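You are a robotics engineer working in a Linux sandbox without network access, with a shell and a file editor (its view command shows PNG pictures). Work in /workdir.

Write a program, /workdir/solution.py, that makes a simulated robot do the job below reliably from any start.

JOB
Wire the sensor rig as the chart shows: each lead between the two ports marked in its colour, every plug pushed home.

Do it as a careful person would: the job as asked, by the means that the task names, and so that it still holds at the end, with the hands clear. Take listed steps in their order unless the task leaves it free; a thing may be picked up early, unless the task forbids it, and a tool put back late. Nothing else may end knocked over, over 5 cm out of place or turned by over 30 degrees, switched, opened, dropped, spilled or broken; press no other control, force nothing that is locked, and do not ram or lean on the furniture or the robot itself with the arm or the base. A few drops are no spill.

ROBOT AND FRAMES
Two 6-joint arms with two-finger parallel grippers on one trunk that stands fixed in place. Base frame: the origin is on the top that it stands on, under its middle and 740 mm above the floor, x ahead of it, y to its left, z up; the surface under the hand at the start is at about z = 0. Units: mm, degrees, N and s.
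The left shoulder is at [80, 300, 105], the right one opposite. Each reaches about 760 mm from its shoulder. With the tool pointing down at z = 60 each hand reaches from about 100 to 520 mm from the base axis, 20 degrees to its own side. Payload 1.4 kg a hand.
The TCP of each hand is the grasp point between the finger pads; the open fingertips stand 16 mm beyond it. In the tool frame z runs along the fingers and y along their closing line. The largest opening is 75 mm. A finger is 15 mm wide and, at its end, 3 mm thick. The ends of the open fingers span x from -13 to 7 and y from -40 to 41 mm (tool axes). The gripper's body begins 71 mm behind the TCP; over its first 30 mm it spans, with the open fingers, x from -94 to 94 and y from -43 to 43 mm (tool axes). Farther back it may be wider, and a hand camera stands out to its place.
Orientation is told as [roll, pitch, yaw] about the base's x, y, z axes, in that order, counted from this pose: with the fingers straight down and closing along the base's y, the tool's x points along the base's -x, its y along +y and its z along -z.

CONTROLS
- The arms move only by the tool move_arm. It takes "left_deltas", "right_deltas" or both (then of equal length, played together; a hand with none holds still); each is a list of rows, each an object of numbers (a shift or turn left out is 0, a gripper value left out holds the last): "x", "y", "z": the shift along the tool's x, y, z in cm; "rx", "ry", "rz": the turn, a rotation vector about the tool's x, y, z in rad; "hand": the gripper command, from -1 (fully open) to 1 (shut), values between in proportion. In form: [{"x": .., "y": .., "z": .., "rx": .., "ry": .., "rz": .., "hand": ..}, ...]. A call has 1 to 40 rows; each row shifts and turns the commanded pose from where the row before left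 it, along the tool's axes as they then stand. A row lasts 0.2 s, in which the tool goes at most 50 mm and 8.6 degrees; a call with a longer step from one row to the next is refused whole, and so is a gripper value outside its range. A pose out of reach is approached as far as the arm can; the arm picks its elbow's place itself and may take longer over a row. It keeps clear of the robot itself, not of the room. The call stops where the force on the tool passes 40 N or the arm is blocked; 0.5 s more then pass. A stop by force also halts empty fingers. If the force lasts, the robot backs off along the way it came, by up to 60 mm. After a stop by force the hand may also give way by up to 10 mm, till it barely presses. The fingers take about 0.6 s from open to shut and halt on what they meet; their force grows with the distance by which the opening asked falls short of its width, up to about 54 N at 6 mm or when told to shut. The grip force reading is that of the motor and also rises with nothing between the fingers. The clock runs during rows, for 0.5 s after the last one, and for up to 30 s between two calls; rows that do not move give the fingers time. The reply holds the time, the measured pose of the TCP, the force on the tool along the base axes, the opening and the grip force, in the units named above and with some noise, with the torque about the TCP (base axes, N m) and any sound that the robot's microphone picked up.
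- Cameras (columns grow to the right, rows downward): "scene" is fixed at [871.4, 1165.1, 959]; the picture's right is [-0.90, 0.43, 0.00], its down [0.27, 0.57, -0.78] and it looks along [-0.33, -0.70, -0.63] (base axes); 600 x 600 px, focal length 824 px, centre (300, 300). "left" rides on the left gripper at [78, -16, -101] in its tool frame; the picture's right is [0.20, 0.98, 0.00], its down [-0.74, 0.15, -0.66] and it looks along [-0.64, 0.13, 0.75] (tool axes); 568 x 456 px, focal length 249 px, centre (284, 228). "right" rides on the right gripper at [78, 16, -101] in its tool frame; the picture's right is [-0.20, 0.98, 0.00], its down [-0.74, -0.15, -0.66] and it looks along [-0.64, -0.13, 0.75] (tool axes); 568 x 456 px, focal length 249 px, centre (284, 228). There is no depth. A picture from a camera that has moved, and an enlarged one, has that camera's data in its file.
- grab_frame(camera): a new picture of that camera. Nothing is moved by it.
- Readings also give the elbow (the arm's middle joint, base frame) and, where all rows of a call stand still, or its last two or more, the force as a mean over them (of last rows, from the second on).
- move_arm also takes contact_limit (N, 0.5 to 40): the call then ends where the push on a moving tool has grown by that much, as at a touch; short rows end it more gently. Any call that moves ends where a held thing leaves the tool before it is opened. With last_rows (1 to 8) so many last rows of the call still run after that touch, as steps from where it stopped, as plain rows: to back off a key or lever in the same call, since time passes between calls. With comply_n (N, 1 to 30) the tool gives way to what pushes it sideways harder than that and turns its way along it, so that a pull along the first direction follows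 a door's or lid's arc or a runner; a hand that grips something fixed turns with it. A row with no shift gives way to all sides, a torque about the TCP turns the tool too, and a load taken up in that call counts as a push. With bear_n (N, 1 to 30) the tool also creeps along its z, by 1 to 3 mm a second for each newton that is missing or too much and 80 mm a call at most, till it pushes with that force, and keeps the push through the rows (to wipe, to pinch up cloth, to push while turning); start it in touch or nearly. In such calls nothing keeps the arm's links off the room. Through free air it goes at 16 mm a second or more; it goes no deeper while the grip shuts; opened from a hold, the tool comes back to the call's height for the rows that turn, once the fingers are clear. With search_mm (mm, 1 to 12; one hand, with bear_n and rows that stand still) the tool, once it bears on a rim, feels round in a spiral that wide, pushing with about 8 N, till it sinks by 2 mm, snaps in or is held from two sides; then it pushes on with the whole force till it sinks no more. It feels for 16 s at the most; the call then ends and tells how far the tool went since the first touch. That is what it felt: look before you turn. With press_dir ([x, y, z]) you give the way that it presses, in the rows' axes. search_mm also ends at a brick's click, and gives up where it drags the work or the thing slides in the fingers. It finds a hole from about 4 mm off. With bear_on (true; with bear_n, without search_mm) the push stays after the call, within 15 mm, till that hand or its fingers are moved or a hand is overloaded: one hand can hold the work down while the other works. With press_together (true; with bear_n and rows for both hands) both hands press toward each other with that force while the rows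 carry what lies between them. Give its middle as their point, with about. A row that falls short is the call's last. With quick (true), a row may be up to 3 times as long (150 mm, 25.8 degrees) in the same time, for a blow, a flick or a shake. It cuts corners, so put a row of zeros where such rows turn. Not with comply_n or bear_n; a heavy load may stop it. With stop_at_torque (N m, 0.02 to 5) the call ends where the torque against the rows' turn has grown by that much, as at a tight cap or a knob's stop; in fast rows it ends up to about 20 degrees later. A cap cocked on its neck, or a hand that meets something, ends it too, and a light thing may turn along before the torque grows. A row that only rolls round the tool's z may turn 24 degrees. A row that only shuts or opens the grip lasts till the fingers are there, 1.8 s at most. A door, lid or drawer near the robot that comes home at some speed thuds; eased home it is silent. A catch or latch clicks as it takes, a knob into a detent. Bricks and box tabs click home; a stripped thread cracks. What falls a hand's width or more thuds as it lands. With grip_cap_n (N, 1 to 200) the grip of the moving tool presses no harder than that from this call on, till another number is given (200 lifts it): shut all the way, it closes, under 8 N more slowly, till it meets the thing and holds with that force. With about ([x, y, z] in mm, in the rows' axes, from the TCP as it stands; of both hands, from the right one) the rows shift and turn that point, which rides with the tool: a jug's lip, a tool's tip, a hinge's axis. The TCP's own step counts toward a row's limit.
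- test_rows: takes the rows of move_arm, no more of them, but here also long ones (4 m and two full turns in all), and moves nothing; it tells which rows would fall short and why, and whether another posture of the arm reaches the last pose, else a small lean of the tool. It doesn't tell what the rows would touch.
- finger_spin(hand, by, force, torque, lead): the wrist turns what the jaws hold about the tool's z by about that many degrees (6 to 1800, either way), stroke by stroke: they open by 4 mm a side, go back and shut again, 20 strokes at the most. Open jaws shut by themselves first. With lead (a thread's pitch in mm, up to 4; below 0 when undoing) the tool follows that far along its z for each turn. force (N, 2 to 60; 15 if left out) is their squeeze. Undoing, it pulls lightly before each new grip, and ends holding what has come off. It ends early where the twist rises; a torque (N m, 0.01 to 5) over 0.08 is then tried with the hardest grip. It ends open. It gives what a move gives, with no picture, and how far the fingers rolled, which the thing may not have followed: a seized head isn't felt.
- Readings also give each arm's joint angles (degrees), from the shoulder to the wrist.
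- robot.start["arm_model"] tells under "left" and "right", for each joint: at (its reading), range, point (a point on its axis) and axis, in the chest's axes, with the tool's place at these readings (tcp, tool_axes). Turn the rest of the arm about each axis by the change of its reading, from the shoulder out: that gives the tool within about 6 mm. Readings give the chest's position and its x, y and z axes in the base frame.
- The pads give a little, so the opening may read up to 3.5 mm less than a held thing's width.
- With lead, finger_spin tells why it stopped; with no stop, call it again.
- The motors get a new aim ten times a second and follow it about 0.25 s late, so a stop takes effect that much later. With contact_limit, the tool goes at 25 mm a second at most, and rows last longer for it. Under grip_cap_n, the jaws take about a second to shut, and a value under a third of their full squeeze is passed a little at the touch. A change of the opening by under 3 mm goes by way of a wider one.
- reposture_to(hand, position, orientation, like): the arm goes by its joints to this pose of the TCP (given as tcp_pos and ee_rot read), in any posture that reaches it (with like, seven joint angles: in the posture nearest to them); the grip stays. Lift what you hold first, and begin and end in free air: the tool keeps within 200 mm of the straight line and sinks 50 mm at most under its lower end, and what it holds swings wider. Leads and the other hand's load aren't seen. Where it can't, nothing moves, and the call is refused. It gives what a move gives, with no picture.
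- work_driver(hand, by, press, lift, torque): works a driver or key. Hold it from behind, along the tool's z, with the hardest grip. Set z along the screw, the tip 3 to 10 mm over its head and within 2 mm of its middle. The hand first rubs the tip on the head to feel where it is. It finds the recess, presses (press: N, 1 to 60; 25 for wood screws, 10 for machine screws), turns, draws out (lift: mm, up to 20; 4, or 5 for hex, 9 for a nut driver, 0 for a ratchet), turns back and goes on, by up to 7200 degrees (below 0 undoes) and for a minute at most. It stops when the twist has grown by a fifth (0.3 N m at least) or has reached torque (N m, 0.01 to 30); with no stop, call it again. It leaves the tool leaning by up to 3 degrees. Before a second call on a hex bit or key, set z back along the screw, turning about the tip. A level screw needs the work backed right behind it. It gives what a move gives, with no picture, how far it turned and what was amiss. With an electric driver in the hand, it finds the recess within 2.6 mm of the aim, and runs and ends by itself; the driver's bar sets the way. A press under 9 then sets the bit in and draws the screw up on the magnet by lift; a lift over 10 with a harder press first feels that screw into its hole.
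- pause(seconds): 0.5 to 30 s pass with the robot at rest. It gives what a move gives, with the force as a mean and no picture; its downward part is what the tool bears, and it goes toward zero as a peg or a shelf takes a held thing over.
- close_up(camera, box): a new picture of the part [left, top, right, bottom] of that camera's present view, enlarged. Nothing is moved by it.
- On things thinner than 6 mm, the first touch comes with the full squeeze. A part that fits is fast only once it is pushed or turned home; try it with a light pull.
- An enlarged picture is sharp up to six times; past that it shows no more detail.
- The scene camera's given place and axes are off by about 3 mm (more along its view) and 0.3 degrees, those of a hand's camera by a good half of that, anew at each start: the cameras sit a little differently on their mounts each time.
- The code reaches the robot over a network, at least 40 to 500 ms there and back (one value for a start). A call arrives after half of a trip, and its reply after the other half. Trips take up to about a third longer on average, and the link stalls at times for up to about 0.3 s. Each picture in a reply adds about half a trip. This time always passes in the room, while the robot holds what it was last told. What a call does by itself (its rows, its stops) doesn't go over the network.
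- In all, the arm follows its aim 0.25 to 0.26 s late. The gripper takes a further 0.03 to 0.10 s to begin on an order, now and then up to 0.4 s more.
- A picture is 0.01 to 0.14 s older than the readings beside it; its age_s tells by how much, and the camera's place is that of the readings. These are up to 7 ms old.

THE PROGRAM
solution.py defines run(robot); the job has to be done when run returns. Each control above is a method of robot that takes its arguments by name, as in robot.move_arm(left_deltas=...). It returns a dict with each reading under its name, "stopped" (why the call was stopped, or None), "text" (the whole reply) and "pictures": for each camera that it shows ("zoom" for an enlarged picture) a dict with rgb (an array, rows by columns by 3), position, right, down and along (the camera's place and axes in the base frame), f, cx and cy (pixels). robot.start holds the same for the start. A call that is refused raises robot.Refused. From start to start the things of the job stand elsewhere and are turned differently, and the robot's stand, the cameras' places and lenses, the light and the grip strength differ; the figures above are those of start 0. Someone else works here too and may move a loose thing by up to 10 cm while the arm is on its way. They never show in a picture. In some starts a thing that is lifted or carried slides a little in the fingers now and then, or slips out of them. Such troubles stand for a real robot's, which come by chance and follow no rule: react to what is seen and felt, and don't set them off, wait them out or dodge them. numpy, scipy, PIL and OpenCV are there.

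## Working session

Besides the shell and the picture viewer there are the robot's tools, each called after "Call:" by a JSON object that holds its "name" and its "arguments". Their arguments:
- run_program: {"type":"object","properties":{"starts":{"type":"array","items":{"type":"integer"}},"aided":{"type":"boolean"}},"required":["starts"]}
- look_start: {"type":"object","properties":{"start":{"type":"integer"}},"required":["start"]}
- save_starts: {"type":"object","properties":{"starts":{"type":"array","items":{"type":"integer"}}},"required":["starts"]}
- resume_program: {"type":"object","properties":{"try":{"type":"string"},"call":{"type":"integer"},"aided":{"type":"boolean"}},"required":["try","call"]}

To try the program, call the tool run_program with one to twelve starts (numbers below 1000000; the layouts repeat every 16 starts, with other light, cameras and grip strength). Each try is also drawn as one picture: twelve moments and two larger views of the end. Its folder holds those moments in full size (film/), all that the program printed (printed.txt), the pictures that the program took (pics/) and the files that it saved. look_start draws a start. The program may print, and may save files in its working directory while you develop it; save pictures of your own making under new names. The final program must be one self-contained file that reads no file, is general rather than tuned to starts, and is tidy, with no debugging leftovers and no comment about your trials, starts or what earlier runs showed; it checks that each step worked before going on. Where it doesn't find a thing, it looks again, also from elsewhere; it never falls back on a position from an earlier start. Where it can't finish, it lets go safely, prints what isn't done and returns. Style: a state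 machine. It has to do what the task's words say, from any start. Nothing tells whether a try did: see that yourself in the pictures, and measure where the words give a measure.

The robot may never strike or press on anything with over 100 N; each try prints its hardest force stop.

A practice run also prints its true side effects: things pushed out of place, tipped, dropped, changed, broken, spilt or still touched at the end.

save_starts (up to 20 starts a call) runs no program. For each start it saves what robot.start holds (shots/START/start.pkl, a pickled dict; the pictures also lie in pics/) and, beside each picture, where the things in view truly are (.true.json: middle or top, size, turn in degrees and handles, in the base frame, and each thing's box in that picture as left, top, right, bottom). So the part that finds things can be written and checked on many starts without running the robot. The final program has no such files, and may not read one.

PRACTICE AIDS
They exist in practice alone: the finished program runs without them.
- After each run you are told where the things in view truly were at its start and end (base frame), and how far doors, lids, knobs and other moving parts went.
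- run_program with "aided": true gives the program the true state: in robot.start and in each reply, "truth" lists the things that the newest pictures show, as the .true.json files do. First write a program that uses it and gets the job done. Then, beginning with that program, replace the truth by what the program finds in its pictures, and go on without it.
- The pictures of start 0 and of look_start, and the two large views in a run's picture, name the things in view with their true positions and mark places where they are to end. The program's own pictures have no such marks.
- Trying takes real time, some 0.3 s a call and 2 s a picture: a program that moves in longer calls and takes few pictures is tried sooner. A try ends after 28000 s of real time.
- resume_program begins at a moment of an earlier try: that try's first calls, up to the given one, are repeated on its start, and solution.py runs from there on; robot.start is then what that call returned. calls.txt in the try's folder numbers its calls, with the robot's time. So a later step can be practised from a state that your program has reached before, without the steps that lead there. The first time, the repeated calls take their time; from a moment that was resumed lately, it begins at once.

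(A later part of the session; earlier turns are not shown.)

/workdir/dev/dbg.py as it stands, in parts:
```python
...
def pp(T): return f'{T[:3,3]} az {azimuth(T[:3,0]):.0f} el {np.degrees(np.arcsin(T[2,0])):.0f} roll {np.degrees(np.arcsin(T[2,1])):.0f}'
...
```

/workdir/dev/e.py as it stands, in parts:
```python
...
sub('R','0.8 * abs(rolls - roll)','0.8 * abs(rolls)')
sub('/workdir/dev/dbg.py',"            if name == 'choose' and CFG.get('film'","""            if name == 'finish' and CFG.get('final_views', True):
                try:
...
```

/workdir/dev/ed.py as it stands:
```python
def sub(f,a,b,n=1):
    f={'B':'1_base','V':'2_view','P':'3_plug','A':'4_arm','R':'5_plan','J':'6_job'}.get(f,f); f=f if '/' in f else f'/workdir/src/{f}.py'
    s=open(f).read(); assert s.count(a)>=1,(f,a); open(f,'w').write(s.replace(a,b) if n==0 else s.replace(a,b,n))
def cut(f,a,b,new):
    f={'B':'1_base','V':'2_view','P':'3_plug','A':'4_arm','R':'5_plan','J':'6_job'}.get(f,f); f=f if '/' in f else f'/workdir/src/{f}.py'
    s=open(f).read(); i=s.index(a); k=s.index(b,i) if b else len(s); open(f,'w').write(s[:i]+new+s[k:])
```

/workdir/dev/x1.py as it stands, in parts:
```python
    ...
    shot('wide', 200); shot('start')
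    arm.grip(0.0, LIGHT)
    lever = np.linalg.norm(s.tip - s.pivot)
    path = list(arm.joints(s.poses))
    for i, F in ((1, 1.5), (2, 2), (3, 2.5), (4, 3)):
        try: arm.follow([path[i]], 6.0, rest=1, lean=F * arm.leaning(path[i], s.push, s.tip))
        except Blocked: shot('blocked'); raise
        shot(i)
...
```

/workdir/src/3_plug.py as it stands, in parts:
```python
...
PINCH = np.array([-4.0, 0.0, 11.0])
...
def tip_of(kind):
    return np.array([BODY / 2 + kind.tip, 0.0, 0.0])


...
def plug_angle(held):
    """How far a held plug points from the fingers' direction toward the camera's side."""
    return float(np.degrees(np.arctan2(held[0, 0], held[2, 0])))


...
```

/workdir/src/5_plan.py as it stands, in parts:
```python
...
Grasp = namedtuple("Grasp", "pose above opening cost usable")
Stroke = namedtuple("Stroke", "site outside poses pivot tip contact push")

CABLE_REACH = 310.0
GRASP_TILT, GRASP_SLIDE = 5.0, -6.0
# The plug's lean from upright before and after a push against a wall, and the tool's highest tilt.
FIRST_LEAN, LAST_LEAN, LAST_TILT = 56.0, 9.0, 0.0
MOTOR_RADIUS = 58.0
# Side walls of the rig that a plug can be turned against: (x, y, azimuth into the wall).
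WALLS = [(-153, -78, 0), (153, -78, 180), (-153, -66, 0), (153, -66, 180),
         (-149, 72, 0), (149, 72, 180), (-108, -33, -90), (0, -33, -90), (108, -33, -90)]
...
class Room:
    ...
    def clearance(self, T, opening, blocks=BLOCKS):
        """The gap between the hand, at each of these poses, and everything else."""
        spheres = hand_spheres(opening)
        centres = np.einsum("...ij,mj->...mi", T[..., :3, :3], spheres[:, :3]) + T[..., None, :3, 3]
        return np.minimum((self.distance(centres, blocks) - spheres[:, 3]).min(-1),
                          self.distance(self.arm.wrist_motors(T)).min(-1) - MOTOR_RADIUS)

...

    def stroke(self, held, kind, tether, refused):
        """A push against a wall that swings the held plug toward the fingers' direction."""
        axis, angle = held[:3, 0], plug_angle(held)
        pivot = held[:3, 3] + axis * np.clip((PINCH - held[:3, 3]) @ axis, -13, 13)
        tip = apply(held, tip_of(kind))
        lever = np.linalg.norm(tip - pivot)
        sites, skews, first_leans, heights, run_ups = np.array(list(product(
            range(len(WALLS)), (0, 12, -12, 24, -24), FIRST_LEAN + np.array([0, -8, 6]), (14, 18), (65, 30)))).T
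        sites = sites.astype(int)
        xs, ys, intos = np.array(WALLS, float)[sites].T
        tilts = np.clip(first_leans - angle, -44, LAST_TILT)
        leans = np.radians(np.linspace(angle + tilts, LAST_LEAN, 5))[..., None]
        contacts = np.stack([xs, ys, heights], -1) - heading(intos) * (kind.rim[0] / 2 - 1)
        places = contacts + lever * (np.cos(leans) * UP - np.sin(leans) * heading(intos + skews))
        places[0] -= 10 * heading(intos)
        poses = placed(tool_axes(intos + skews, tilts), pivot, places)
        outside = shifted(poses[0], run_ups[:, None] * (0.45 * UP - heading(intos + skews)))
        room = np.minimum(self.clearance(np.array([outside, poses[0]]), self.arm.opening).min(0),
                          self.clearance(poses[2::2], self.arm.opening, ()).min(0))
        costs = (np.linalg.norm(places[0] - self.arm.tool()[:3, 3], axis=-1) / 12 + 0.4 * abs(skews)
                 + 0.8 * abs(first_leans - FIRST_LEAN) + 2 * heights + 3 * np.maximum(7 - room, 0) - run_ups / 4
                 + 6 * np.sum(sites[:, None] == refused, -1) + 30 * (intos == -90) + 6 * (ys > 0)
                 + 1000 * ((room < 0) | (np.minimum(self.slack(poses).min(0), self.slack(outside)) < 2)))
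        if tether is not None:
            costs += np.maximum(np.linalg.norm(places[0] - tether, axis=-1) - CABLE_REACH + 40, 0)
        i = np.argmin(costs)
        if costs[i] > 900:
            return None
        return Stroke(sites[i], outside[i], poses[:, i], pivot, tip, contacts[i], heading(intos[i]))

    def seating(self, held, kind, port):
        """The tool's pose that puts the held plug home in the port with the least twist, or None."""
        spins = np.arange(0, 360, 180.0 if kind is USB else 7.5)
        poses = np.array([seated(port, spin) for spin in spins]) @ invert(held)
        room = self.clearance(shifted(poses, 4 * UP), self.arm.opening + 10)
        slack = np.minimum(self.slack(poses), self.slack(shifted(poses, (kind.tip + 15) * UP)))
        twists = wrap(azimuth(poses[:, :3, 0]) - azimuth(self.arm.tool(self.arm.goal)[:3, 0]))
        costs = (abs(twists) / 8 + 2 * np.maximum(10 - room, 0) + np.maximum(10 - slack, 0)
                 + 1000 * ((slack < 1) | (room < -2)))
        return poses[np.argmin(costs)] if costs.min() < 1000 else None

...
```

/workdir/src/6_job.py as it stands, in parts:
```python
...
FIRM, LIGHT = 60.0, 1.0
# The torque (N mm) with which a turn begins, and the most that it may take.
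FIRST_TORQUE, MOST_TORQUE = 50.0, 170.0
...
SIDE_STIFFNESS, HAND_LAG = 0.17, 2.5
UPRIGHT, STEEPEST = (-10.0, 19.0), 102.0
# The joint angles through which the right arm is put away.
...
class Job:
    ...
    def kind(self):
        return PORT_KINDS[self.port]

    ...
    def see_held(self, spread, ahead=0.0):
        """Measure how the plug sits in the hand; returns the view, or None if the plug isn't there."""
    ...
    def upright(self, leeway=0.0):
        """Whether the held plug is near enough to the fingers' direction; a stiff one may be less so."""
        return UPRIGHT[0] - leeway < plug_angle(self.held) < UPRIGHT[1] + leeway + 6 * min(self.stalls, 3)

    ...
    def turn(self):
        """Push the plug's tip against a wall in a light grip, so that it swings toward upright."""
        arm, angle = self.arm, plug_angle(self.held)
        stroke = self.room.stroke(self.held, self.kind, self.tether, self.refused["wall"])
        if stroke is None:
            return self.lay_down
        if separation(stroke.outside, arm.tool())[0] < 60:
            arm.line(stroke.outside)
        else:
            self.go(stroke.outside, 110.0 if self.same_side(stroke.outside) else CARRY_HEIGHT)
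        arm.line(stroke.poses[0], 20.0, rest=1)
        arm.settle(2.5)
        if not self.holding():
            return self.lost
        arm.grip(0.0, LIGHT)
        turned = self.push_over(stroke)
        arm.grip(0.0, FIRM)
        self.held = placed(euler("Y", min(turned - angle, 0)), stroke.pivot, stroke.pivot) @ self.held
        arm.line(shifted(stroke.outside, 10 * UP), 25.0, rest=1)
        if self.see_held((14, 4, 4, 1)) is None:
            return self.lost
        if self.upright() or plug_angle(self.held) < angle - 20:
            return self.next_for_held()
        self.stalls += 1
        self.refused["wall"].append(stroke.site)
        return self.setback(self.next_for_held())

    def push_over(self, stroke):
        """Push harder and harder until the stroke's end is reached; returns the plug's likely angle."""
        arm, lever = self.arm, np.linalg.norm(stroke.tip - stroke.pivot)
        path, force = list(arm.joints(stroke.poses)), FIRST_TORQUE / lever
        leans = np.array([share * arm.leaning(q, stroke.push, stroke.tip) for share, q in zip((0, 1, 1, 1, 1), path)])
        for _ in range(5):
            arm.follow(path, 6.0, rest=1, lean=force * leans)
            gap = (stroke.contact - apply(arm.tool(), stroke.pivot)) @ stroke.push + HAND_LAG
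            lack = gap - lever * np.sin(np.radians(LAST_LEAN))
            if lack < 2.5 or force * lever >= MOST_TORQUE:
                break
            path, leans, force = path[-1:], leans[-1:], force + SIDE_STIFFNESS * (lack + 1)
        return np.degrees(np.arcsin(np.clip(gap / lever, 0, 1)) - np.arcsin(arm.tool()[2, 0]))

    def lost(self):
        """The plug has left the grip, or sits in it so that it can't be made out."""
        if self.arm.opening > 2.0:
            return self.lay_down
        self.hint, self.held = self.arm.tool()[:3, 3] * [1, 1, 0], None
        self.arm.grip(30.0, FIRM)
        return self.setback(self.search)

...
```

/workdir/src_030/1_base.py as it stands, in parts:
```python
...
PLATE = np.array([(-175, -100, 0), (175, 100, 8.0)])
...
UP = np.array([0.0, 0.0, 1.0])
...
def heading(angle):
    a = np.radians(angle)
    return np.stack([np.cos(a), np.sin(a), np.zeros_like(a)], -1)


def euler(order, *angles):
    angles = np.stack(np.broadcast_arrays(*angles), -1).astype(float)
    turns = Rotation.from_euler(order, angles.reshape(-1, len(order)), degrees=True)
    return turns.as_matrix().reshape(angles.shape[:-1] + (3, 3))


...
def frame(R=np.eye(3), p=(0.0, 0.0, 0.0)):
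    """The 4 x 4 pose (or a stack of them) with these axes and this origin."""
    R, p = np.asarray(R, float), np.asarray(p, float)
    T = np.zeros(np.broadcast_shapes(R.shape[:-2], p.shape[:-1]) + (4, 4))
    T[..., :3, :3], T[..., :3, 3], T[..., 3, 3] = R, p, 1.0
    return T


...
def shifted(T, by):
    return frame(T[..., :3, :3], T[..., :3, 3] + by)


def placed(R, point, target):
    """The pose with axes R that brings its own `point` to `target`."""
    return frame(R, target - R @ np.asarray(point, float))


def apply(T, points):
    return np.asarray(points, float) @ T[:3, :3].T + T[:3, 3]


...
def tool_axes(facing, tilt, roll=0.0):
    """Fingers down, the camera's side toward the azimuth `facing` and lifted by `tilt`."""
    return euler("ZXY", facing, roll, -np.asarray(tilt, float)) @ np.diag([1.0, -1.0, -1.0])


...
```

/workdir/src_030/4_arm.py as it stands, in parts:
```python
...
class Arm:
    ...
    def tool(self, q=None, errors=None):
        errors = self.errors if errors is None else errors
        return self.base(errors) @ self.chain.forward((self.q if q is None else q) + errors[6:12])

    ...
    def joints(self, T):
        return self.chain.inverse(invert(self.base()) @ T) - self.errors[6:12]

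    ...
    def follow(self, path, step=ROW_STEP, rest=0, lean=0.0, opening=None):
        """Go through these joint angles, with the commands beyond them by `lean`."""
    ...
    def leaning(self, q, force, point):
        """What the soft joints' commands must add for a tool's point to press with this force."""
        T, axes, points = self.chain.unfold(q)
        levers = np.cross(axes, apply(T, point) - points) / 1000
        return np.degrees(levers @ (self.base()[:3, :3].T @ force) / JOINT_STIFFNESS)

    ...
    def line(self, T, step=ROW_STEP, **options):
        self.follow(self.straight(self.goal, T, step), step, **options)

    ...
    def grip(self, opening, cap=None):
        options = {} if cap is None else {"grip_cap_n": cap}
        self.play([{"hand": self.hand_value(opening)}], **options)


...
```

```bash
cd /workdir; cat src/2_view.py; cat dev/dbg.py; cat mk.sh dev/sm.sh dev/lg.sh
```

```text
# ------------------------------------------------------------------- pictures

class View:
    """A picture and the pose of its camera."""

    def __init__(self, rgb, pose, focal, centre):
        self.rgb, self.pose, self.focal, self.centre = rgb, pose, focal, np.asarray(centre, float)
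        self.size = np.array(rgb.shape[1::-1])

    @cached_property
    def shades(self):
        return self.rgb.astype(np.float32)

    @cached_property
    def labels(self):
        """For each pixel BARE, a lead colour's label, or 0 where it is neither."""
        labels = BARE * wood_mask(self.rgb).astype(np.uint8)
        for colour, label in LABELS.items():
            labels[cv2.morphologyEx(paint_mask(self.rgb, colour), cv2.MORPH_OPEN, np.ones((2, 2))) > 0] = label
        return labels

    def labels_at(self, points, spread):
        """The highest label within about `spread` of each point; 0 outside the picture."""
        seen = self.shows(points)
        if not seen.any():
            return np.zeros(seen.shape, np.uint8)
        size = 1 + 2 * int(spread * np.median(self.scale(points[seen])))
        columns, rows = np.moveaxis(np.round(self.project(points) * seen[..., None]).astype(int), -1, 0)
        return cv2.dilate(self.labels, np.ones((size, size), np.uint8))[rows, columns] * seen

    def moved(self, pose):
        return View(self.rgb, pose, self.focal, self.centre)

    def local(self, points):
        return (np.asarray(points, float) - self.pose[:3, 3]) @ self.pose[:3, :3]

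    def project(self, points):
        p = self.local(points)
        return self.centre + self.focal * p[..., :2] / np.maximum(p[..., 2:], 1.0)

    def scale(self, points):
        """Pixels to the millimetre at these points."""
        return self.focal / np.maximum(self.local(points)[..., 2], 1.0)

    def shows(self, points, margin=0.0):
        u = self.project(points)
        inside = np.all((u >= margin) & (u <= self.size - 1 - margin), -1)
        return inside & (self.local(points)[..., 2] > 1.0)

    def rays(self, pixels):
        u = (np.asarray(pixels, float) - self.centre) / self.focal
        return np.concatenate([u, np.ones_like(u[..., :1])], -1) @ self.pose[:3, :3].T

    def on_level(self, pixels, height):
        rays, origin = self.rays(pixels), self.pose[:3, 3]
        return origin + rays * ((height - origin[2]) / np.minimum(rays[..., 2:], -1e-3))

    def flat(self, plane, half, step, image=None):
        """The picture as it lies on the x-y plane of the pose `plane`, and the grid there."""
        xs, ys = (np.arange(-h, h + step / 2, step) for h in half)
        grid = apply(plane, np.stack([*np.meshgrid(xs, ys), np.zeros((len(ys), len(xs)))], -1))
        image = self.rgb if image is None else image
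        blur = 0.4 * step * self.scale(plane[:3, 3])
        if 0.6 < blur < 10:
            image = cv2.GaussianBlur(image, (0, 0), blur)
        return cv2.remap(image, self.project(grid).astype(np.float32), None, cv2.INTER_LINEAR), grid


def camera_pose(picture):
    axes = np.array([picture["right"], picture["down"], picture["along"]], float).T
    return frame(Rotation.from_matrix(axes).as_matrix(), picture["position"])


def hsv(rgb):
    return cv2.split(cv2.cvtColor(rgb.astype(np.float32) / 255, cv2.COLOR_RGB2HSV))


def wood_mask(rgb):
    hue, saturation, value = hsv(rgb)
    return (abs(hue - 36) < 14) & (abs(saturation - 0.47) < 0.2) & (abs(value - 0.6) < 0.38)


def white_balance(rgb):
    """Gains that take a camera's colour cast off the wooden table."""
    wood = wood_mask(rgb)
    if wood.mean() < 0.03:
        return np.ones(3)
    gains = WOOD / np.median(rgb[wood] / rgb[wood][:, :1], 0)
    return gains / gains.max()


def paint_mask(rgb, colour, leeway=0.0):
    middle, tolerance, least = PAINTS[colour]
    hue, saturation, value = hsv(rgb)
    mask = (abs(wrap(hue - middle)) < tolerance + leeway) & (saturation > least) & (saturation * value > 0.06)
    return mask.astype(np.uint8)


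def paint_map(rgb, colour, leeway=0.0):
    """The paint as 1 and the rest as 0, but UNSURE where it is too dark to tell."""
    return np.where(paint_mask(rgb, colour, leeway), 1, UNSURE * (rgb.max(2) < 22)).astype(np.float32)


def peaks(image, least, apart):
    """Sub-pixel places (column, row) and heights of an image's peaks, highest first."""
    tallest = cv2.dilate(image, np.ones((2 * apart + 1,) * 2, np.uint8))
    rows, cols = np.nonzero(((image >= tallest) & (image > least))[1:-1, 1:-1])
    found = []
    for r, c in sorted(zip(rows + 1, cols + 1), key=lambda at: -image[at]):
        if all(max(abs(c - u[0]), abs(r - u[1])) > apart for u, _ in found):
            shift = [0.5 * (a - b) / min(a + b - 2 * m, -1e-6)
                     for a, m, b in (image[r, c - 1:c + 2], image[r - 1:r + 2, c])]
            found.append((np.array([c, r]) + shift, float(image[r, c])))
    return found


def at_pixels(image, pixels):
    pixels = np.asarray(pixels, np.float32)
    rows = pixels.reshape(len(pixels) if pixels.ndim > 2 else 1, -1, 2)
    values = cv2.remap(np.asarray(image, np.float32), rows, None, cv2.INTER_LINEAR)
    return values.reshape(pixels.shape[:-1] + image.shape[2:])


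# ---------------------------------------------------------- the rig, the chart

def rig_guesses(view):
    """Rough poses of the rig, from its red amplifier and its teal camera beside it."""
    image, grid = view.flat(frame(p=(300, 200, TOP / 2)), (600, 600), 4.0)
    middles = {}
    for colour in ("red", "teal"):
        mask = cv2.morphologyEx(paint_mask(image, colour), cv2.MORPH_CLOSE, np.ones((3, 3)))
        mask = cv2.morphologyEx(mask, cv2.MORPH_OPEN, np.ones((5, 5)))
        _, _, stats, centres = cv2.connectedComponentsWithStats(mask)
        middles[colour] = [at_pixels(grid, c) for c, s in zip(centres[1:], stats[1:])
                           if 2000 < 16 * s[4] < 16000]
    for red, teal in product(middles["red"], middles["teal"]):
        if 75 < np.linalg.norm(teal - red) < 145:
            between_them = (AMPLIFIER.mean(0) + CAMERA_B.mean(0)) / 2
            yield placed(euler("Z", azimuth(teal - red)), between_them, (red + teal) / 2)


def port_pattern(kind, step, blur):
    """What a port looks like from above: a black hole in a thin white rim."""
    half = np.array(kind.rim) / 2
    x, y = np.meshgrid(*(np.arange(-n, n + 1) * step for n in np.round((half + 2.0) / step)))
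    outside = np.maximum(abs(x) - half[0], abs(y) - half[1]) if kind is USB else np.hypot(x, y) - half[0]
    width = np.hypot(0.3, blur)
    rim = 0.2 / width * np.exp(-0.5 * (outside / width) ** 2)
    return (rim + 0.1 * np.tanh(outside / width)).astype(np.float32)


def port_sightings(view, port, reach):
    """Places near where the port should be that look like it, each with its likeness."""
    step, kind = 0.25, PORT_KINDS[port]
    if not view.shows(PORTS[port], -reach * view.scale(PORTS[port])):
        return []
    pattern = port_pattern(kind, step, 0.7 / view.scale(PORTS[port]))
    half = (np.array(pattern.shape[::-1]) - 1) / 2 * step + reach
    image, _ = view.flat(frame(p=PORTS[port]), half, step, view.rgb.min(2))
    likeness = cv2.matchTemplate(image.astype(np.float32), pattern, cv2.TM_CCOEFF_NORMED)
    return [(PORTS[port] + [*(u * step - reach), 0], score) for u, score in peaks(likeness, 0.5, 8)[:3]]


def find_ports(view, reach):
    """The pixels of those ports that agree on one small shift, turn and scale of the rig."""
    seen = [(port, place, score) for port in range(len(PORTS))
            for place, score in port_sightings(view, port, reach)]
    if len(seen) < 3:
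        return {}
    ports, places, scores = (np.array(column) for column in zip(*seen))
    model, found = PORTS[ports, :2] @ [1, 1j], places[:, :2] @ [1, 1j]
    slack, best, best_score = 1.0 + 0.12 * reach, {}, 0.0
    for a, b in product(range(len(seen)), repeat=2):
        if ports[a] >= ports[b]:
            continue
        factor = (found[b] - found[a]) / (model[b] - model[a])
        misses = abs(found[a] + factor * (model - model[a]) - found)
        agreeing = {ports[i]: i for i in np.argsort(scores) if misses[i] < slack}
        score = sum(scores[i] - 0.3 * misses[i] / slack for i in agreeing.values())
        if abs(factor - 1) < 0.15 and len(agreeing) >= 3 and score > best_score:
            best, best_score = agreeing, score
    return {int(port): view.project(places[i]) for port, i in best.items()}


def refit_camera(view, pixels, freedom=20.0):
    """The view with its camera moved so that the ports fall on their pixels."""
    points, seen = PORTS[list(pixels)], np.array(list(pixels.values()))

    def misses(x):
        off = (view.moved(view.pose @ nudge(x)).project(points) - seen) / view.scale(points)[:, None]
        return np.r_[off.ravel() / 0.3, x[:3] / freedom, x[3:] / (0.1 * freedom)]

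    return view.moved(view.pose @ nudge(least_squares(misses, np.zeros(6), loss="soft_l1").x))


def chart_pose(x):
    """The pose of the sheet's middle for its x, y, azimuth and a change of lean and height."""
    x, y, facing, lean, rise = np.moveaxis(np.asarray(x, float), -1, 0)
    height = CHART_HALF[1] * np.sin(np.radians(CHART_LEAN + lean)) + rise
    return frame(euler("ZX", facing, CHART_LEAN + lean), np.stack([x, y, height], -1))


def chart_marks(view):
    """The pixels of round, coloured marks in white rims that stand behind the rig."""
    image, grid = view.flat(chart_pose(CHART_GUESS), CHART_HALF + (230, 60), 1.0)
    whiteness = image.min(2).astype(np.float32)
    ring = heading(np.arange(0, 360, 15))[:, :2]
    marks = []
    for colour in LEAD_COLOURS:
        mask = cv2.morphologyEx(paint_mask(image, colour), cv2.MORPH_CLOSE, np.ones((2, 2)))
        depth = cv2.GaussianBlur(cv2.distanceTransform(mask, cv2.DIST_L2, 5), (0, 0), 1.0)
        for u, radius in peaks(depth, 2.4, 8)[:80]:
            profile = at_pixels(whiteness, u + np.arange(radius, 2.2 * radius + 2, 0.5)[:, None, None] * ring)
            if radius < 9 and np.percentile(profile.max(0), 20) - at_pixels(whiteness, u) > 25:
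                marks.append(view.project(at_pixels(grid, u)))
    return np.array(marks)


def find_chart(view):
    """The pose of the sheet whose drawn ports fall on the marks in the view, or None."""
    marks = chart_marks(view)
    if len(marks) < 7:
        return None

    def offsets(x):
        sheets = chart_pose(x)
        points = CHART_PORTS @ np.swapaxes(sheets[..., :3, :3], -1, -2) + sheets[..., None, :3, 3]
        every = (view.project(points)[..., None, :] - marks) / view.scale(points)[..., None, None]
        nearest = np.argmin(np.sum(every ** 2, -1), -1)
        return np.take_along_axis(every, nearest[..., None, None], -2)[..., 0, :]

    trials = CHART_GUESS + np.array(list(product(range(-210, 211, 10), range(-60, 81, 10), range(-24, 25, 6), [0], [0])))
    scores = np.minimum(np.linalg.norm(offsets(trials), axis=-1), 20).sum(-1)
    fits = [least_squares(lambda x: np.r_[offsets(x).ravel(), x[3:] / 3], trial, loss="arctan", f_scale=5.0, max_nfev=20)
            for trial in trials[np.argsort(scores)[:6]]]
    best = min(fits, key=lambda fit: fit.cost).x
    return chart_pose(best) if np.sum(np.linalg.norm(offsets(best), axis=-1) < 3.0) >= 8 else None


def read_chart(view, sheet):
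    """The two ports that are marked in each colour, or None if the view doesn't show them all."""
    wiring = {}
    for port, place in enumerate(apply(sheet, CHART_PORTS)):
        patch, _ = view.flat(frame(sheet[:3, :3], place), (2, 2), 0.5)
        hue, saturation, value = (part.item() for part in hsv(patch.mean((0, 1), keepdims=True)))
        miss, colour = min((abs(wrap(hue - PAINTS[c][0])) / PAINTS[c][1], c) for c in LEAD_COLOURS)
        if miss > 1.3 or saturation < 0.6 * PAINTS[colour][2] or value < 0.2:
            return None
        wiring.setdefault(colour, []).append(port)
    paired = all(len(ports) == 2 and PORT_KINDS[ports[0]] is PORT_KINDS[ports[1]] for ports in wiring.values())
    return wiring if paired else None

# ======================= development wrapper (never part of the final file)
import pickle, os, time, traceback, json
np.set_printoptions(precision=1, suppress=True, linewidth=200)
CFG = json.load(open('/workdir/dev/cfg.json'))
START = os.path.basename(os.getcwd()).split('start')[-1]
CFG.update(CFG.get('by', {}).get(START, {}))
class Proxy:
    def __init__(s, robot, n=0):
        s._r, s.n, s.t, s.truth, s.Refused = robot, n, 0, None, robot.Refused
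        s.start = robot.start
    def __getattr__(s, name):
        def f(**kw):
            s.n += 1
            r = getattr(s._r, name)(**kw); s.t = r.get('time_s', s.t)
            if r.get('truth'): s.truth = r['truth']
            if r.get('heard'): log('  heard', r['heard'])
            if r.get('stopped'): log('  STOPPED', r['stopped'].split('; the commanded')[0].replace('stopped in ', '').replace(' (left hand)', ''))
            for k in r:
                if 'out of reach' in k: log('  SHORT', k, r[k])
            return r
        return f
LOG = open('log.txt', 'w'); PX = None; JOB = None; NV = [0]; MOVES = []
def log(*a):
    LOG.write(f'[{PX.n:4d} {PX.t:6.1f}] ' + ' '.join(f'{x:.2f}' if isinstance(x, float) else str(x) for x in a) + '\n'); LOG.flush()
def pp(T): return f'{T[:3,3]} az {azimuth(T[:3,0]):.0f} el {np.degrees(np.arcsin(T[2,0])):.0f} roll {np.degrees(np.arcsin(T[2,1])):.0f}'
def truth_near(T):
    if not PX.truth: return ''
    c = apply(T, [(JOB.kind.tip - 10) / 2, 0, 0]); B = JOB.arm.base()
    things = PX.truth['things'] if isinstance(PX.truth, dict) else PX.truth
    ts = [t for t in things if t['name'] == JOB.colour + ' plug' and 'centre' in t]
    if not ts: return 'T none'
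    t = min(ts, key=lambda t: np.linalg.norm(apply(B, t['centre']) - c))
    return f"T dz {c[2] - t['centre'][2]:.1f} dxy {(c - apply(B, t['centre']))[:2].round()} tilt {np.degrees(np.arccos(-T[2, 0])):.1f}/{t.get('tilt')}"
def wrapf(owner, name, after):
    f = owner[name] if isinstance(owner, dict) else getattr(owner, name)
    def g(*a, **k):
        t = time.process_time(); r = f(*a, **k); after(r, time.process_time() - t, *a, **k); return r
    if isinstance(owner, dict): owner[name] = g
    else: setattr(owner, name, g)
def save_view(v, dt, eyes, cam, *a):
    v.n = PX.n; os.makedirs('v', exist_ok=True); A = eyes.arm
    pickle.dump(dict(png=cv2.imencode('.png', v.rgb, [cv2.IMWRITE_PNG_COMPRESSION, 1])[1], pose=v.pose, focal=v.focal, centre=v.centre, cam=cam, tool=A.tool(), q=A.q, opening=A.opening,
                     colour=JOB.colour, port=JOB.port, held=JOB.held, standing=dict(JOB.room.standing), chart=JOB.room.chart, base=A.base(), truth=PX.truth), open(f'v/{PX.n:04d}.pkl', 'wb'))
wrapf(Eyes, 'look', save_view); wrapf(Eyes, 'look_at', save_view)
G = globals()
wrapf(G, 'fit_loose_plug', lambda r, dt, v, m, k, near: log(f'  loose v{v.n} q {r.quality:.2f}', pp(r.pose), f'({dt:.1f}s)', truth_near(r.pose)))
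wrapf(G, 'fit_held_plug', lambda r, dt, v, m, k, *a: log(f'  held v{v.n} q {r.quality:.2f} phi {plug_angle(a[1]):.0f}>{plug_angle(r.pose):.1f} c', r.pose[:3, 3], 'tip', apply(r.pose, tip_of(k)), 'o', JOB.arm.opening, f'({dt:.1f}s)', truth_near(JOB.arm.tool() @ r.pose)))
wrapf(G, 'thick_spots', lambda r, dt, v, m, k: log(f'  spots v{v.n}', [p[:2].round().astype(int).tolist() for p in r][:8]))
wrapf(G, 'find_ports', lambda r, dt, v, reach: log(f'  ports {len(r)} reach {reach} miss', np.round(max([np.linalg.norm(v.on_level(u, TOP) - PORTS[p]) for p, u in r.items()] or [0]), 1), f'({dt:.1f}s)'))
wrapf(G, 'read_chart', lambda r, dt, v, g: log('  chart', r, pp(g)))
wrapf(G, 'port_sightings', lambda r, dt, v, p, reach: JOB.held is not None and log('  port', [(np.round(a - PORTS[p], 1)[:2].tolist(), round(b, 2)) for a, b in r]))
wrapf(Arm, 'learn', lambda r, dt, a, v, px: log('  learn', a.errors.round(2).tolist(), f'({dt:.1f}s)'))
wrapf(Room, 'grasp', lambda r, dt, *a: log('  grasp', r and (pp(r.pose), r.opening, round(r.cost), r.usable).__repr__(), f'({dt:.1f}s)'))
wrapf(Room, 'stroke', lambda r, dt, *a: log('  stroke', r and (WALLS[r.site], float(r.contact[2]), round(np.linalg.norm(r.tip - r.pivot)), pp(r.poses[0])).__repr__(), f'({dt:.1f}s)'))
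wrapf(Room, 'lay_down', lambda r, dt, *a: log('  laydown', None if r is None else pp(r), f'({dt:.1f}s)'))
wrapf(Job, 'push_over', lambda r, dt, j, s: log('  over', round(r), 'lever', round(np.linalg.norm(s.tip - s.pivot)), 'gap', round((s.contact - apply(j.arm.tool(), s.pivot)) @ s.push, 1), 'el', round(np.degrees(np.arcsin(j.arm.tool()[2, 0])), 1)))
def after_follow(r, dt, A, path, step=ROW_STEP, rest=0, lean=0.0, opening=None):
    T, W = A.tool(), A.tool(path[-1]); MOVES.append((PX.n, np.array(path), A.trim.copy(), np.array(lean), A.q.copy(), r, rest))
    extra = '' if JOB.held is None else f"tip {apply(T @ JOB.held, tip_of(JOB.kind))}"
    log('    move', pp(W), 'err', T[:3, 3] - W[:3, 3], f'{separation(T, W)[1]:.1f}deg', 'LEAN' if np.any(lean) else '', 'o', A.opening, extra)
wrapf(Arm, 'follow', after_follow)
for nm in ('seek', 'press'): wrapf(Arm, nm, lambda r, dt, A, *a, nm=nm: log('    ' + nm, a, r, 'tip', apply(A.tool() @ JOB.held, tip_of(JOB.kind)) - PORTS[JOB.port]))
wrapf(Arm, 'grip', lambda r, dt, A, o, cap=None: log('    grip', o, cap, '->', A.opening))
def snapshot(job, name):
    d = lambda o, skip: {k: v for k, v in o.__dict__.items() if k not in skip}
    os.makedirs('st', exist_ok=True)
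    pickle.dump(dict(state=name, job=d(job, ('robot', 'arm', 'eyes', 'room', 'sounds')), arm=d(job.arm, ('robot', 'sounds', 'chain')), eyes=d(job.eyes, ('robot', 'arm', 'first')), room=d(job.room, ('arm',))), open(f'st/{PX.n:04d}.pkl', 'wb'))
def run(robot):
    global PX, JOB
    cv2.setNumThreads(1)
    PX = Proxy(robot); res = None
    if 'arm_model' not in robot.start or CFG.get('resume'):
        res = CFG['resume']; PX.start = pickle.load(open(f'/workdir/{res[0]}/start.pkl', 'rb')); PX.n = res[1]
    pickle.dump(dict(PX.start), open('start.pkl', 'wb'))
    JOB = job = Job(PX); state = job.prepare
    if res:
        k = max(int(f[:4]) for f in os.listdir(f'/workdir/{res[0]}/st') if int(f[:4]) <= res[1])
        S = pickle.load(open(f'/workdir/{res[0]}/st/{k:04d}.pkl', 'rb'))
        for key, o in dict(job=job, arm=job.arm, eyes=job.eyes, room=job.room).items(): o.__dict__.update(S[key])
        if k != res[1]: job.arm.note(robot.start); job.arm.aim, job.arm.goal = job.arm.read, job.arm.q
        state = getattr(job, CFG.get('state') or S['state'])
    if CFG.get('order'): ORDER[:] = CFG['order']
    G.update(CFG.get('set', {}))
    log(os.getcwd())
    if CFG.get('exp'):
        try: exec(open('/workdir/dev/' + CFG['exp']).read(), dict(G, job=job, arm=job.arm, robot=PX, PX=PX))
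        except Exception: print(traceback.format_exc()[-900:])
        return
    t0 = time.time(); seq = []; n0 = len(job.room.standing); tt = None
    try:
        while state is not None:
            name = state.__name__; snapshot(job, name); tt = PX.t if tt is None or tt == 0 else tt
            log('STATE', name, job.colour, job.port); seq.append(name if name != 'choose' else '|')
            if name == 'choose' and CFG.get('survey') and job.room.standing and len(job.room.standing) % CFG['survey'] == 0:
                try:
                    for sl in (-60, 0, 60):
                        job.arm.grip(75.) if sl == -60 else None
                        if job.visit((0, -10, 70), distance=380, slew=sl, tilt=-25, lowest=215): log('  survey', sl, PX.n + 1, pp(job.arm.tool())); job.eyes.look('left')
                except Blocked: log('survey blocked')
            if name == 'finish' and CFG.get('final_views', True):
                try:
                    for tgt, sl in (((0, -10, 50), -45), ((0, -10, 50), 10), ((0, -10, 50), 60)):
                        if job.visit(tgt, distance=330, slew=sl, tilt=-25, lowest=215):
                            log('  final', sl, PX.n + 1, pp(job.arm.tool())); job.eyes.look('left')
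                            for c in ((-85, 0, 50), (85, 0, 50)): job.eyes.look_at('left', np.array(c, float), 90)
                except Blocked: log('final blocked')
            if name == 'choose' and CFG.get('film', True) and job.room.standing:
                v = job.eyes.look_at('scene', np.array([0, -30., 0]), 300); cv2.imwrite(f'film_{PX.n:04d}.jpg', v.rgb[..., ::-1])
            if name == CFG.get('stop') or len(job.room.standing) - n0 >= CFG.get('plugs', 99) and name == 'choose' and job.open_ports() or PX.t - tt > CFG.get('time', 1e9): break
            state = job.step(state)
    except Exception:
        log(traceback.format_exc()); print(traceback.format_exc()[-700:])
    pickle.dump(MOVES, open('moves.pkl', 'wb'))
    print(f'plugs {len(job.room.standing)} setbacks {job.setbacks} sim {PX.t:.0f}s real {time.time() - t0:.0f}s cpu {time.process_time():.0f}s')
#!/bin/bash
# mk.sh '<json cfg>'  : development build ;  mk.sh final : the final file
cd /workdir
if [ "$1" = final ]; then cat src/[0-9]*.py > solution.py; else echo "${1:-{\}}" > dev/cfg.json; cat src/[0-9]*.py dev/dbg.py > solution.py; fi
python3 -m py_compile solution.py && echo built
#!/bin/bash
# compact story of a run: sm.sh 30_1 [from to]
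/workdir/dev/lg.sh $1 ${2:-20} ${3:-99999} 'learn|  over|ports|spots|  grasp|grip|move|chart|survey|STOPPED row|  port ' | python3 -c "
import sys,re
out=[]
for l in sys.stdin:
    m=re.match(r'\[(\d+) ([\d.]+)\] (.*)',l.strip())
    if not m: out.append(l.strip()); continue
    n,t,r=m.groups()
    if r.startswith('STATE'):
        s=r.split()
        if s[1]=='choose': out.append('\n')
        elif s[1] in('search',): out.append(f'\n@{n} {t[:-2]}s SEARCH {s[2]} {s[3]}')
        elif s[1] not in ('turn','push','release'): out.append(f'@{n}{s[1].upper()}')
    elif r.startswith('loose'):
        m=re.match(r'loose v(\d+) q (\S+) \[(\S+) (\S+) (\S+)\] az (\S+) el (\S+) roll (\S+)',r); g=m.groups(); out.append(f'L{g[0]}:{g[1][1:]}({float(g[2]):.0f},{float(g[3]):.0f},{float(g[4]):.0f};{g[5]}' + (f' e{g[6]}' if abs(int(g[6]))>6 else '') + (f' r{g[7]}' if abs(int(g[7]))>8 else '')+')')
    elif r.startswith('held'):
        m=re.match(r'held v(\d+) q (\S+) phi (\S+)>(\S+) c \[(\S+) (\S+) (\S+)\].*?(?:tilt (\S+))?$',r); g=m.groups(); out.append(f'H{g[0]}:'+(f'q{g[1]} ' if float(g[1])<0.8 else '')+f'{g[2]}>{float(g[3]):.0f}c{float(g[4]):.0f},{float(g[6]):.0f}'+(f'[{g[7]}]' if g[7] and '-t' in sys.argv else ''))
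    elif r.startswith('stroke'):
        m=re.match(r'stroke \(\((\S+), (\S+), \S+\), (\S+), .* az (\S+) el (\S+)',r); out.append('W(%s,%s;%s,%s)'%(m[1],m[2],m[4],m[5]) if m else 'W-none')
    elif r.startswith('laydown'):
        m=re.match(r'laydown \[(\S+) (\S+) \S+ az (\S+)',r); out.append(f'->({float(m[1]):.0f},{float(m[2]):.0f};{m[3]})' if m else '->none')
    elif r.startswith('heard'): out.append('*'+r[6:]+'*')
    elif r.startswith(('seek','press')): out.append(r.split()[0]+re.search(r'tip (.*)',r)[1])
    else: out.append('!'+r[:110]+'!')
print(re.sub(r'\n\s*\n','\n',' '.join(out)))
" $4
#!/bin/bash
# lg.sh run_start from to [pattern to drop]
r=$(printf "/workdir/runs/%03d_start%s" ${1%_*} ${1#*_})
awk -v a=${2:-0} -v b=${3:-99999} '{n=substr($0,2,4)+0} n>=a && n<=b' $r/log.txt | grep -vE "${4:-^XXX}" | sed -E 's/ +/ /g; s/\[ /[/g; s/ \]/]/g' | cut -c1-170
```

```bash
cd /workdir; cp -r src src_031; cd dev; cat > e1.py <<'EOF'
from ed import *
sub('R', 'Stroke = namedtuple("Stroke", "site outside poses pivot tip contact push")', 'Stroke = namedtuple("Stroke", "site outside poses tip push held")')
cut('R', "# The plug's lean from upright before", "MOTOR_RADIUS", '''# A plug's lean from upright while it is turned in a corner: at first, after the push, and at last.
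LEANS = np.array([56.0, 43.0, 30.0, 26.0, 22.0, 19.0])
# The share of the tool's own turn that is made by then.
TILT_SHARES = np.array([0.0, 0.0, 0.0, 0.35, 0.7, 1.0])
# Where a turned plug is to cross the pads, and how far before that its body is to end.
GRIP_POINT, GRIP_LEAD = np.array([-1.5, 0.0, 10.0]), 18.0
''')
cut('R', "    def stroke(self", "    def seating(self", '''    def stroke(self, held, kind, tether, refused):
        """An arc round the held plug's tip, in the corner under a wall, that swings the plug upright."""
        axis, angle, tip = held[:3, 0], plug_angle(held), apply(held, tip_of(kind))
        sites, skews, steeper, last_tilts, run_ups = np.array(list(product(
            range(len(WALLS)), (0, 10, -10, 20, -20), (0, 8, -6), (9, 3, -3, -10), (65, 30)))).T
        xs, ys, intos = np.array(WALLS, float)[sites].T
        tilts = np.clip(LEANS[0] - steeper - angle, -44, np.minimum(last_tilts, -5))
        leans = np.minimum(LEANS[:, None], angle + tilts)
        leans[0] = angle + tilts
        tilts = tilts + TILT_SHARES[:, None] * (last_tilts - tilts)
        axes = euler("Y", leans - tilts)[..., 2]
        shares = np.linspace(0, 1, len(LEANS))[:, None, None]
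        lever = (tip - PINCH) @ axis
        tips = (1 - shares) * (tip - lever * axis + lever * axes) + shares * (GRIP_POINT + (GRIP_LEAD + kind.tip) * axes)
        places = np.stack([xs, ys, np.full_like(xs, PLATE[1, 2])], -1) + (kind.rim[0] / 2 - 1) * (
            np.sin(np.radians(leans))[..., None] * UP - np.cos(np.radians(leans))[..., None] * heading(intos))
        places[0] += 5 * UP - 9 * heading(intos)
        R = tool_axes(intos + skews, tilts)
        poses = frame(R, places - np.einsum("...ij,...j", R, tips))
        outside = shifted(poses[0], run_ups[:, None] * (0.45 * UP - heading(intos + skews)))
        room = np.minimum(self.clearance(np.array([outside, poses[0]]), self.arm.opening).min(0),
                          self.clearance(poses[[2, -1]], self.arm.opening, ()).min(0))
        slack = np.minimum(self.slack(poses).min(0), self.slack(outside))
        costs = (np.linalg.norm(places[0] - self.arm.tool()[:3, 3], axis=-1) / 12 + 0.6 * abs(skews)
                 + 0.8 * abs(steeper) - last_tilts + 3 * np.maximum(7 - room, 0) - run_ups / 4
                 + 6 * np.sum(sites[:, None] == refused, -1) + 30 * (intos == -90) + 6 * (ys > 0)
                 + 3 * np.maximum(10 - slack, 0) + 1000 * ((room < 0) | (slack < 2)))
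        if tether is not None:
            costs += np.maximum(np.linalg.norm(places[0] - tether, axis=-1) - CABLE_REACH + 60, 0)
        i = np.argmin(costs)
        if costs[i] > 900:
            return None
        turned = placed(euler("Y", leans[-1, i] - tilts[-1, i] - angle) @ held[:3, :3], tip_of(kind), tips[-1, i])
        return Stroke(sites[i], outside[i], poses[:, i], tip, heading(intos[i]), turned)

''')
cut('J', "# The torque (N mm) with which", "UPRIGHT, STEEPEST", '''# The torque (N mm) with which the turn of a plug begins.
FIRST_TORQUE = 70.0
''')
cut('J', "        arm.grip(0.0, LIGHT)\n", "        if self.see_held((14, 4, 4, 1)) is None:", '''        arm.grip(0.0, LIGHT)
        self.push_over(stroke)
        arm.grip(0.0, FIRM)
        self.held = stroke.held
        arm.line(shifted(stroke.poses[-1], 30 * UP - 35 * stroke.push), 15.0, rest=1)
''')
cut('J', "    def push_over(self", "    def lost(self", '''    def push_over(self, stroke):
        """Follow the stroke, and lean on the wall as hard as it takes to keep up with it."""
        arm, path = self.arm, self.arm.joints(stroke.poses)
        lean = arm.leaning(path[1], FIRST_TORQUE / np.linalg.norm(stroke.tip - PINCH) * stroke.push, stroke.tip)
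        for pose, q, tries in zip(stroke.poses[1:], path[1:], (2, 2, 1, 1, 3)):
            for _ in range(tries):
                arm.follow([q], 6.0, lean=lean)
                lean = lean + 0.8 * (q - arm.q)
                if (pose - arm.tool())[:3, 3] @ stroke.push < 3.0:
                    break

''')
EOF
python3 e1.py
python3 - <<'EOF'
import re
p='/workdir/dev/dbg.py'; s=open(p).read()
s=s.replace("(WALLS[r.site], float(r.contact[2]), round(np.linalg.norm(r.tip - r.pivot)), pp(r.poses[0])).__repr__()","(WALLS[r.site], round(np.degrees(np.arcsin(r.poses[-1][2, 0]))), round(np.linalg.norm(r.tip - PINCH)), pp(r.poses[0])).__repr__()")
s=re.sub(r"wrapf\(Job, 'push_over'.*\n","",s)
open(p,'w').write(s)
EOF
cat snap.py; cat logs.py; cat stats.py; cat hv.py
```

```text
"""load a snapshot into a Job on a kinematic stand-in for the robot"""
from vw import *
import time
class Fake:
    class Refused(Exception): pass
    def __init__(s,start): s.start=start; s.job=None; s.n=0
    def move_arm(s,left_deltas=None,**k):
        A=s.job.arm; s.n+=1
        for r in left_deltas:
            assert np.linalg.norm([r.get(a,0) for a in 'xyz'])<=5 and np.linalg.norm([r.get(a,0) for a in ('rx','ry','rz')])<=0.1501
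        T=A.aim
        return dict(stopped=None,left_tcp_pos=T[:3,3],left_ee_rot=Rotation.from_matrix(T[:3,:3]@TOOL_DOWN).as_euler('xyz',degrees=True),left_opening=A.opening,left_contact_force=[0,0,0],text='')
def pp(T): return f'{T[:3,3].round()} az {azimuth(T[:3,0]):.0f} el {np.degrees(np.arcsin(T[2,0])):.0f} roll {np.degrees(np.arcsin(T[2,1])):.0f}'
def snaps(run): return sorted(int(os.path.basename(f)[:4]) for f in glob.glob(rd(run)+'/st/*.pkl'))
def job_at(run,n=None):
    n=snaps(run)[-1] if n is None else n
    F=Fake(pickle.load(open(rd(run)+'/start.pkl','rb'))); job=F.job=Job(F)
    S=pickle.load(open(f'{rd(run)}/st/{n:04d}.pkl','rb'))
    for k,o in dict(job=job,arm=job.arm,eyes=job.eyes,room=job.room).items(): o.__dict__.update(S[k])
    job.name=S['state']; return job
import sys,re,glob,collections,numpy as np
def dirs(run): return sorted(glob.glob(f'/workdir/runs/{int(run):03d}_start*'),key=lambda s:int(s.split('start')[1]))
def states(d):
    S=[]
    for l in open(d+'/log.txt'):
        m=re.match(r'\[\s*(\d+)\s+([\d.]+)\] (.*)',l)
        if not m: continue
        r=re.sub(r'\s+',' ',m[3]).replace('[ ','[').replace(' ]',']').strip()
        if r.startswith('STATE'): S.append(dict(name=r.split()[1],colour=r.split()[2],port=r.split()[3],n=int(m[1]),t=float(m[2]),text=''))
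        elif S: S[-1]['text']+=r+'\n'
    return S
import sys,re,glob,collections,numpy as np
run=int(sys.argv[1]); C=collections.Counter(); strokes=collections.defaultdict(list); seeks=collections.defaultdict(list)
for d in sorted(glob.glob(f'/workdir/runs/{run:03d}_start*')):
    L=open(d+'/log.txt').read().split('\n'); S=[]
    for l in L:
        m=re.match(r'\[\s*(\d+)\s+([\d.]+)\] (.*)',l)
        if not m: continue
        if m[3].startswith('STATE'): S.append([*m[3].split()[1:],int(m[1]),[]])
        elif S: S[-1][-1].append(m[3].strip())
    done=collections.Counter()
    for a,b in zip(S,S[1:]):
        key=a[0]+'>'+b[0]; txt=' '.join(a[-1])
        if a[0]=='release': done[a[1]]+=1
        if b[0]=='back_off': key+=' '+('left' if 'left the tool' in txt else 'short' if 'SHORT' in txt else 'force')
        if key=='pick>search': key+=' '+('grip' if 'grip' in txt else 'nograsp' if 'grasp None' in txt else 'fit')
        if key=='push>line_up':
            z=float(re.search(r'seek.*?tip \[\s*\S+\s+\S+\s+(\S+?)\s*\]',txt)[1]); key+=' '+('cable' if z>1.5 else 'top' if z>-3 else 'jam')
        if 'pop' in txt: C['POP in '+a[0]]+=1
        C[key]+=1
        if a[0]=='turn':
            k=(a[1],done[a[1]]); strokes[k].append(b[0])
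for k,v in sorted(C.items()): print(v,k,end=' | ')
print()
for k,v in sorted(strokes.items()): print(k,dict(collections.Counter(v)))
from vw import *
import re
from logs import states
ims=[];labels=[]
for a in sys.argv[3:]:
    run,ns=a.split(':')
    for n in map(int,ns.split(',')):
        v=load(run,n); d=v.d; kind=PORT_KINDS[d['port']]; im=v.rgb.copy()
        f=fit_held_plug(v,paint_map(v.rgb,d['colour'],10),kind,d['tool'],d['held'],np.array((5,3,2,.7)))
        T=d['tool']@f.pose; draw(im,v,T,kind)
        cv2.circle(im,tuple(v.project(PORTS[d['port']]).astype(int)),3,(0,255,0),1)
        ims.append(im); labels.append(f'{run}:{n} {plug_angle(f.pose):.0f} {f.pose[:3,3].round()}')
sheet(ims,int(sys.argv[1]),labels=labels,h=int(sys.argv[2]))
```

```bash
cd /workdir/dev; cat pushes.py; python3 pushes.py 31 | grep -E "green" | cut -c1-230 | head -30
```

```text
from logs import *
for d in dirs(sys.argv[1]):
    S=states(d); out=[]
    for a,b,c in zip(S,S[1:],S[2:]):
        if b['name']!='push': continue
        h=re.search(r'held v(\d+) q (\S+) phi \S+>(\S+) c \[(\S+) (\S+) (\S+?)\]',a['text']); p=re.search(r'port \[(?:\(\[(\S+), (\S+)\], (\S+?)\))?',a['text'])
        s=re.search(r'seek.*?tip \[(\S+) (\S+) (\S+?)\]',b['text']); ok=c['name']=='release'
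        if s and (not ok or '-a' in sys.argv): out.append(f"{a['colour'][0]}{a['port']}{'+' if ok else '-'}v{h[1]} f{float(h[3]):.0f} p{(p[1]+','+p[2]+'/'+p[3][1:]) if p[1] else '?'} z{s[3]}")
    print(d.split('start')[1]+':',' | '.join(out))
```

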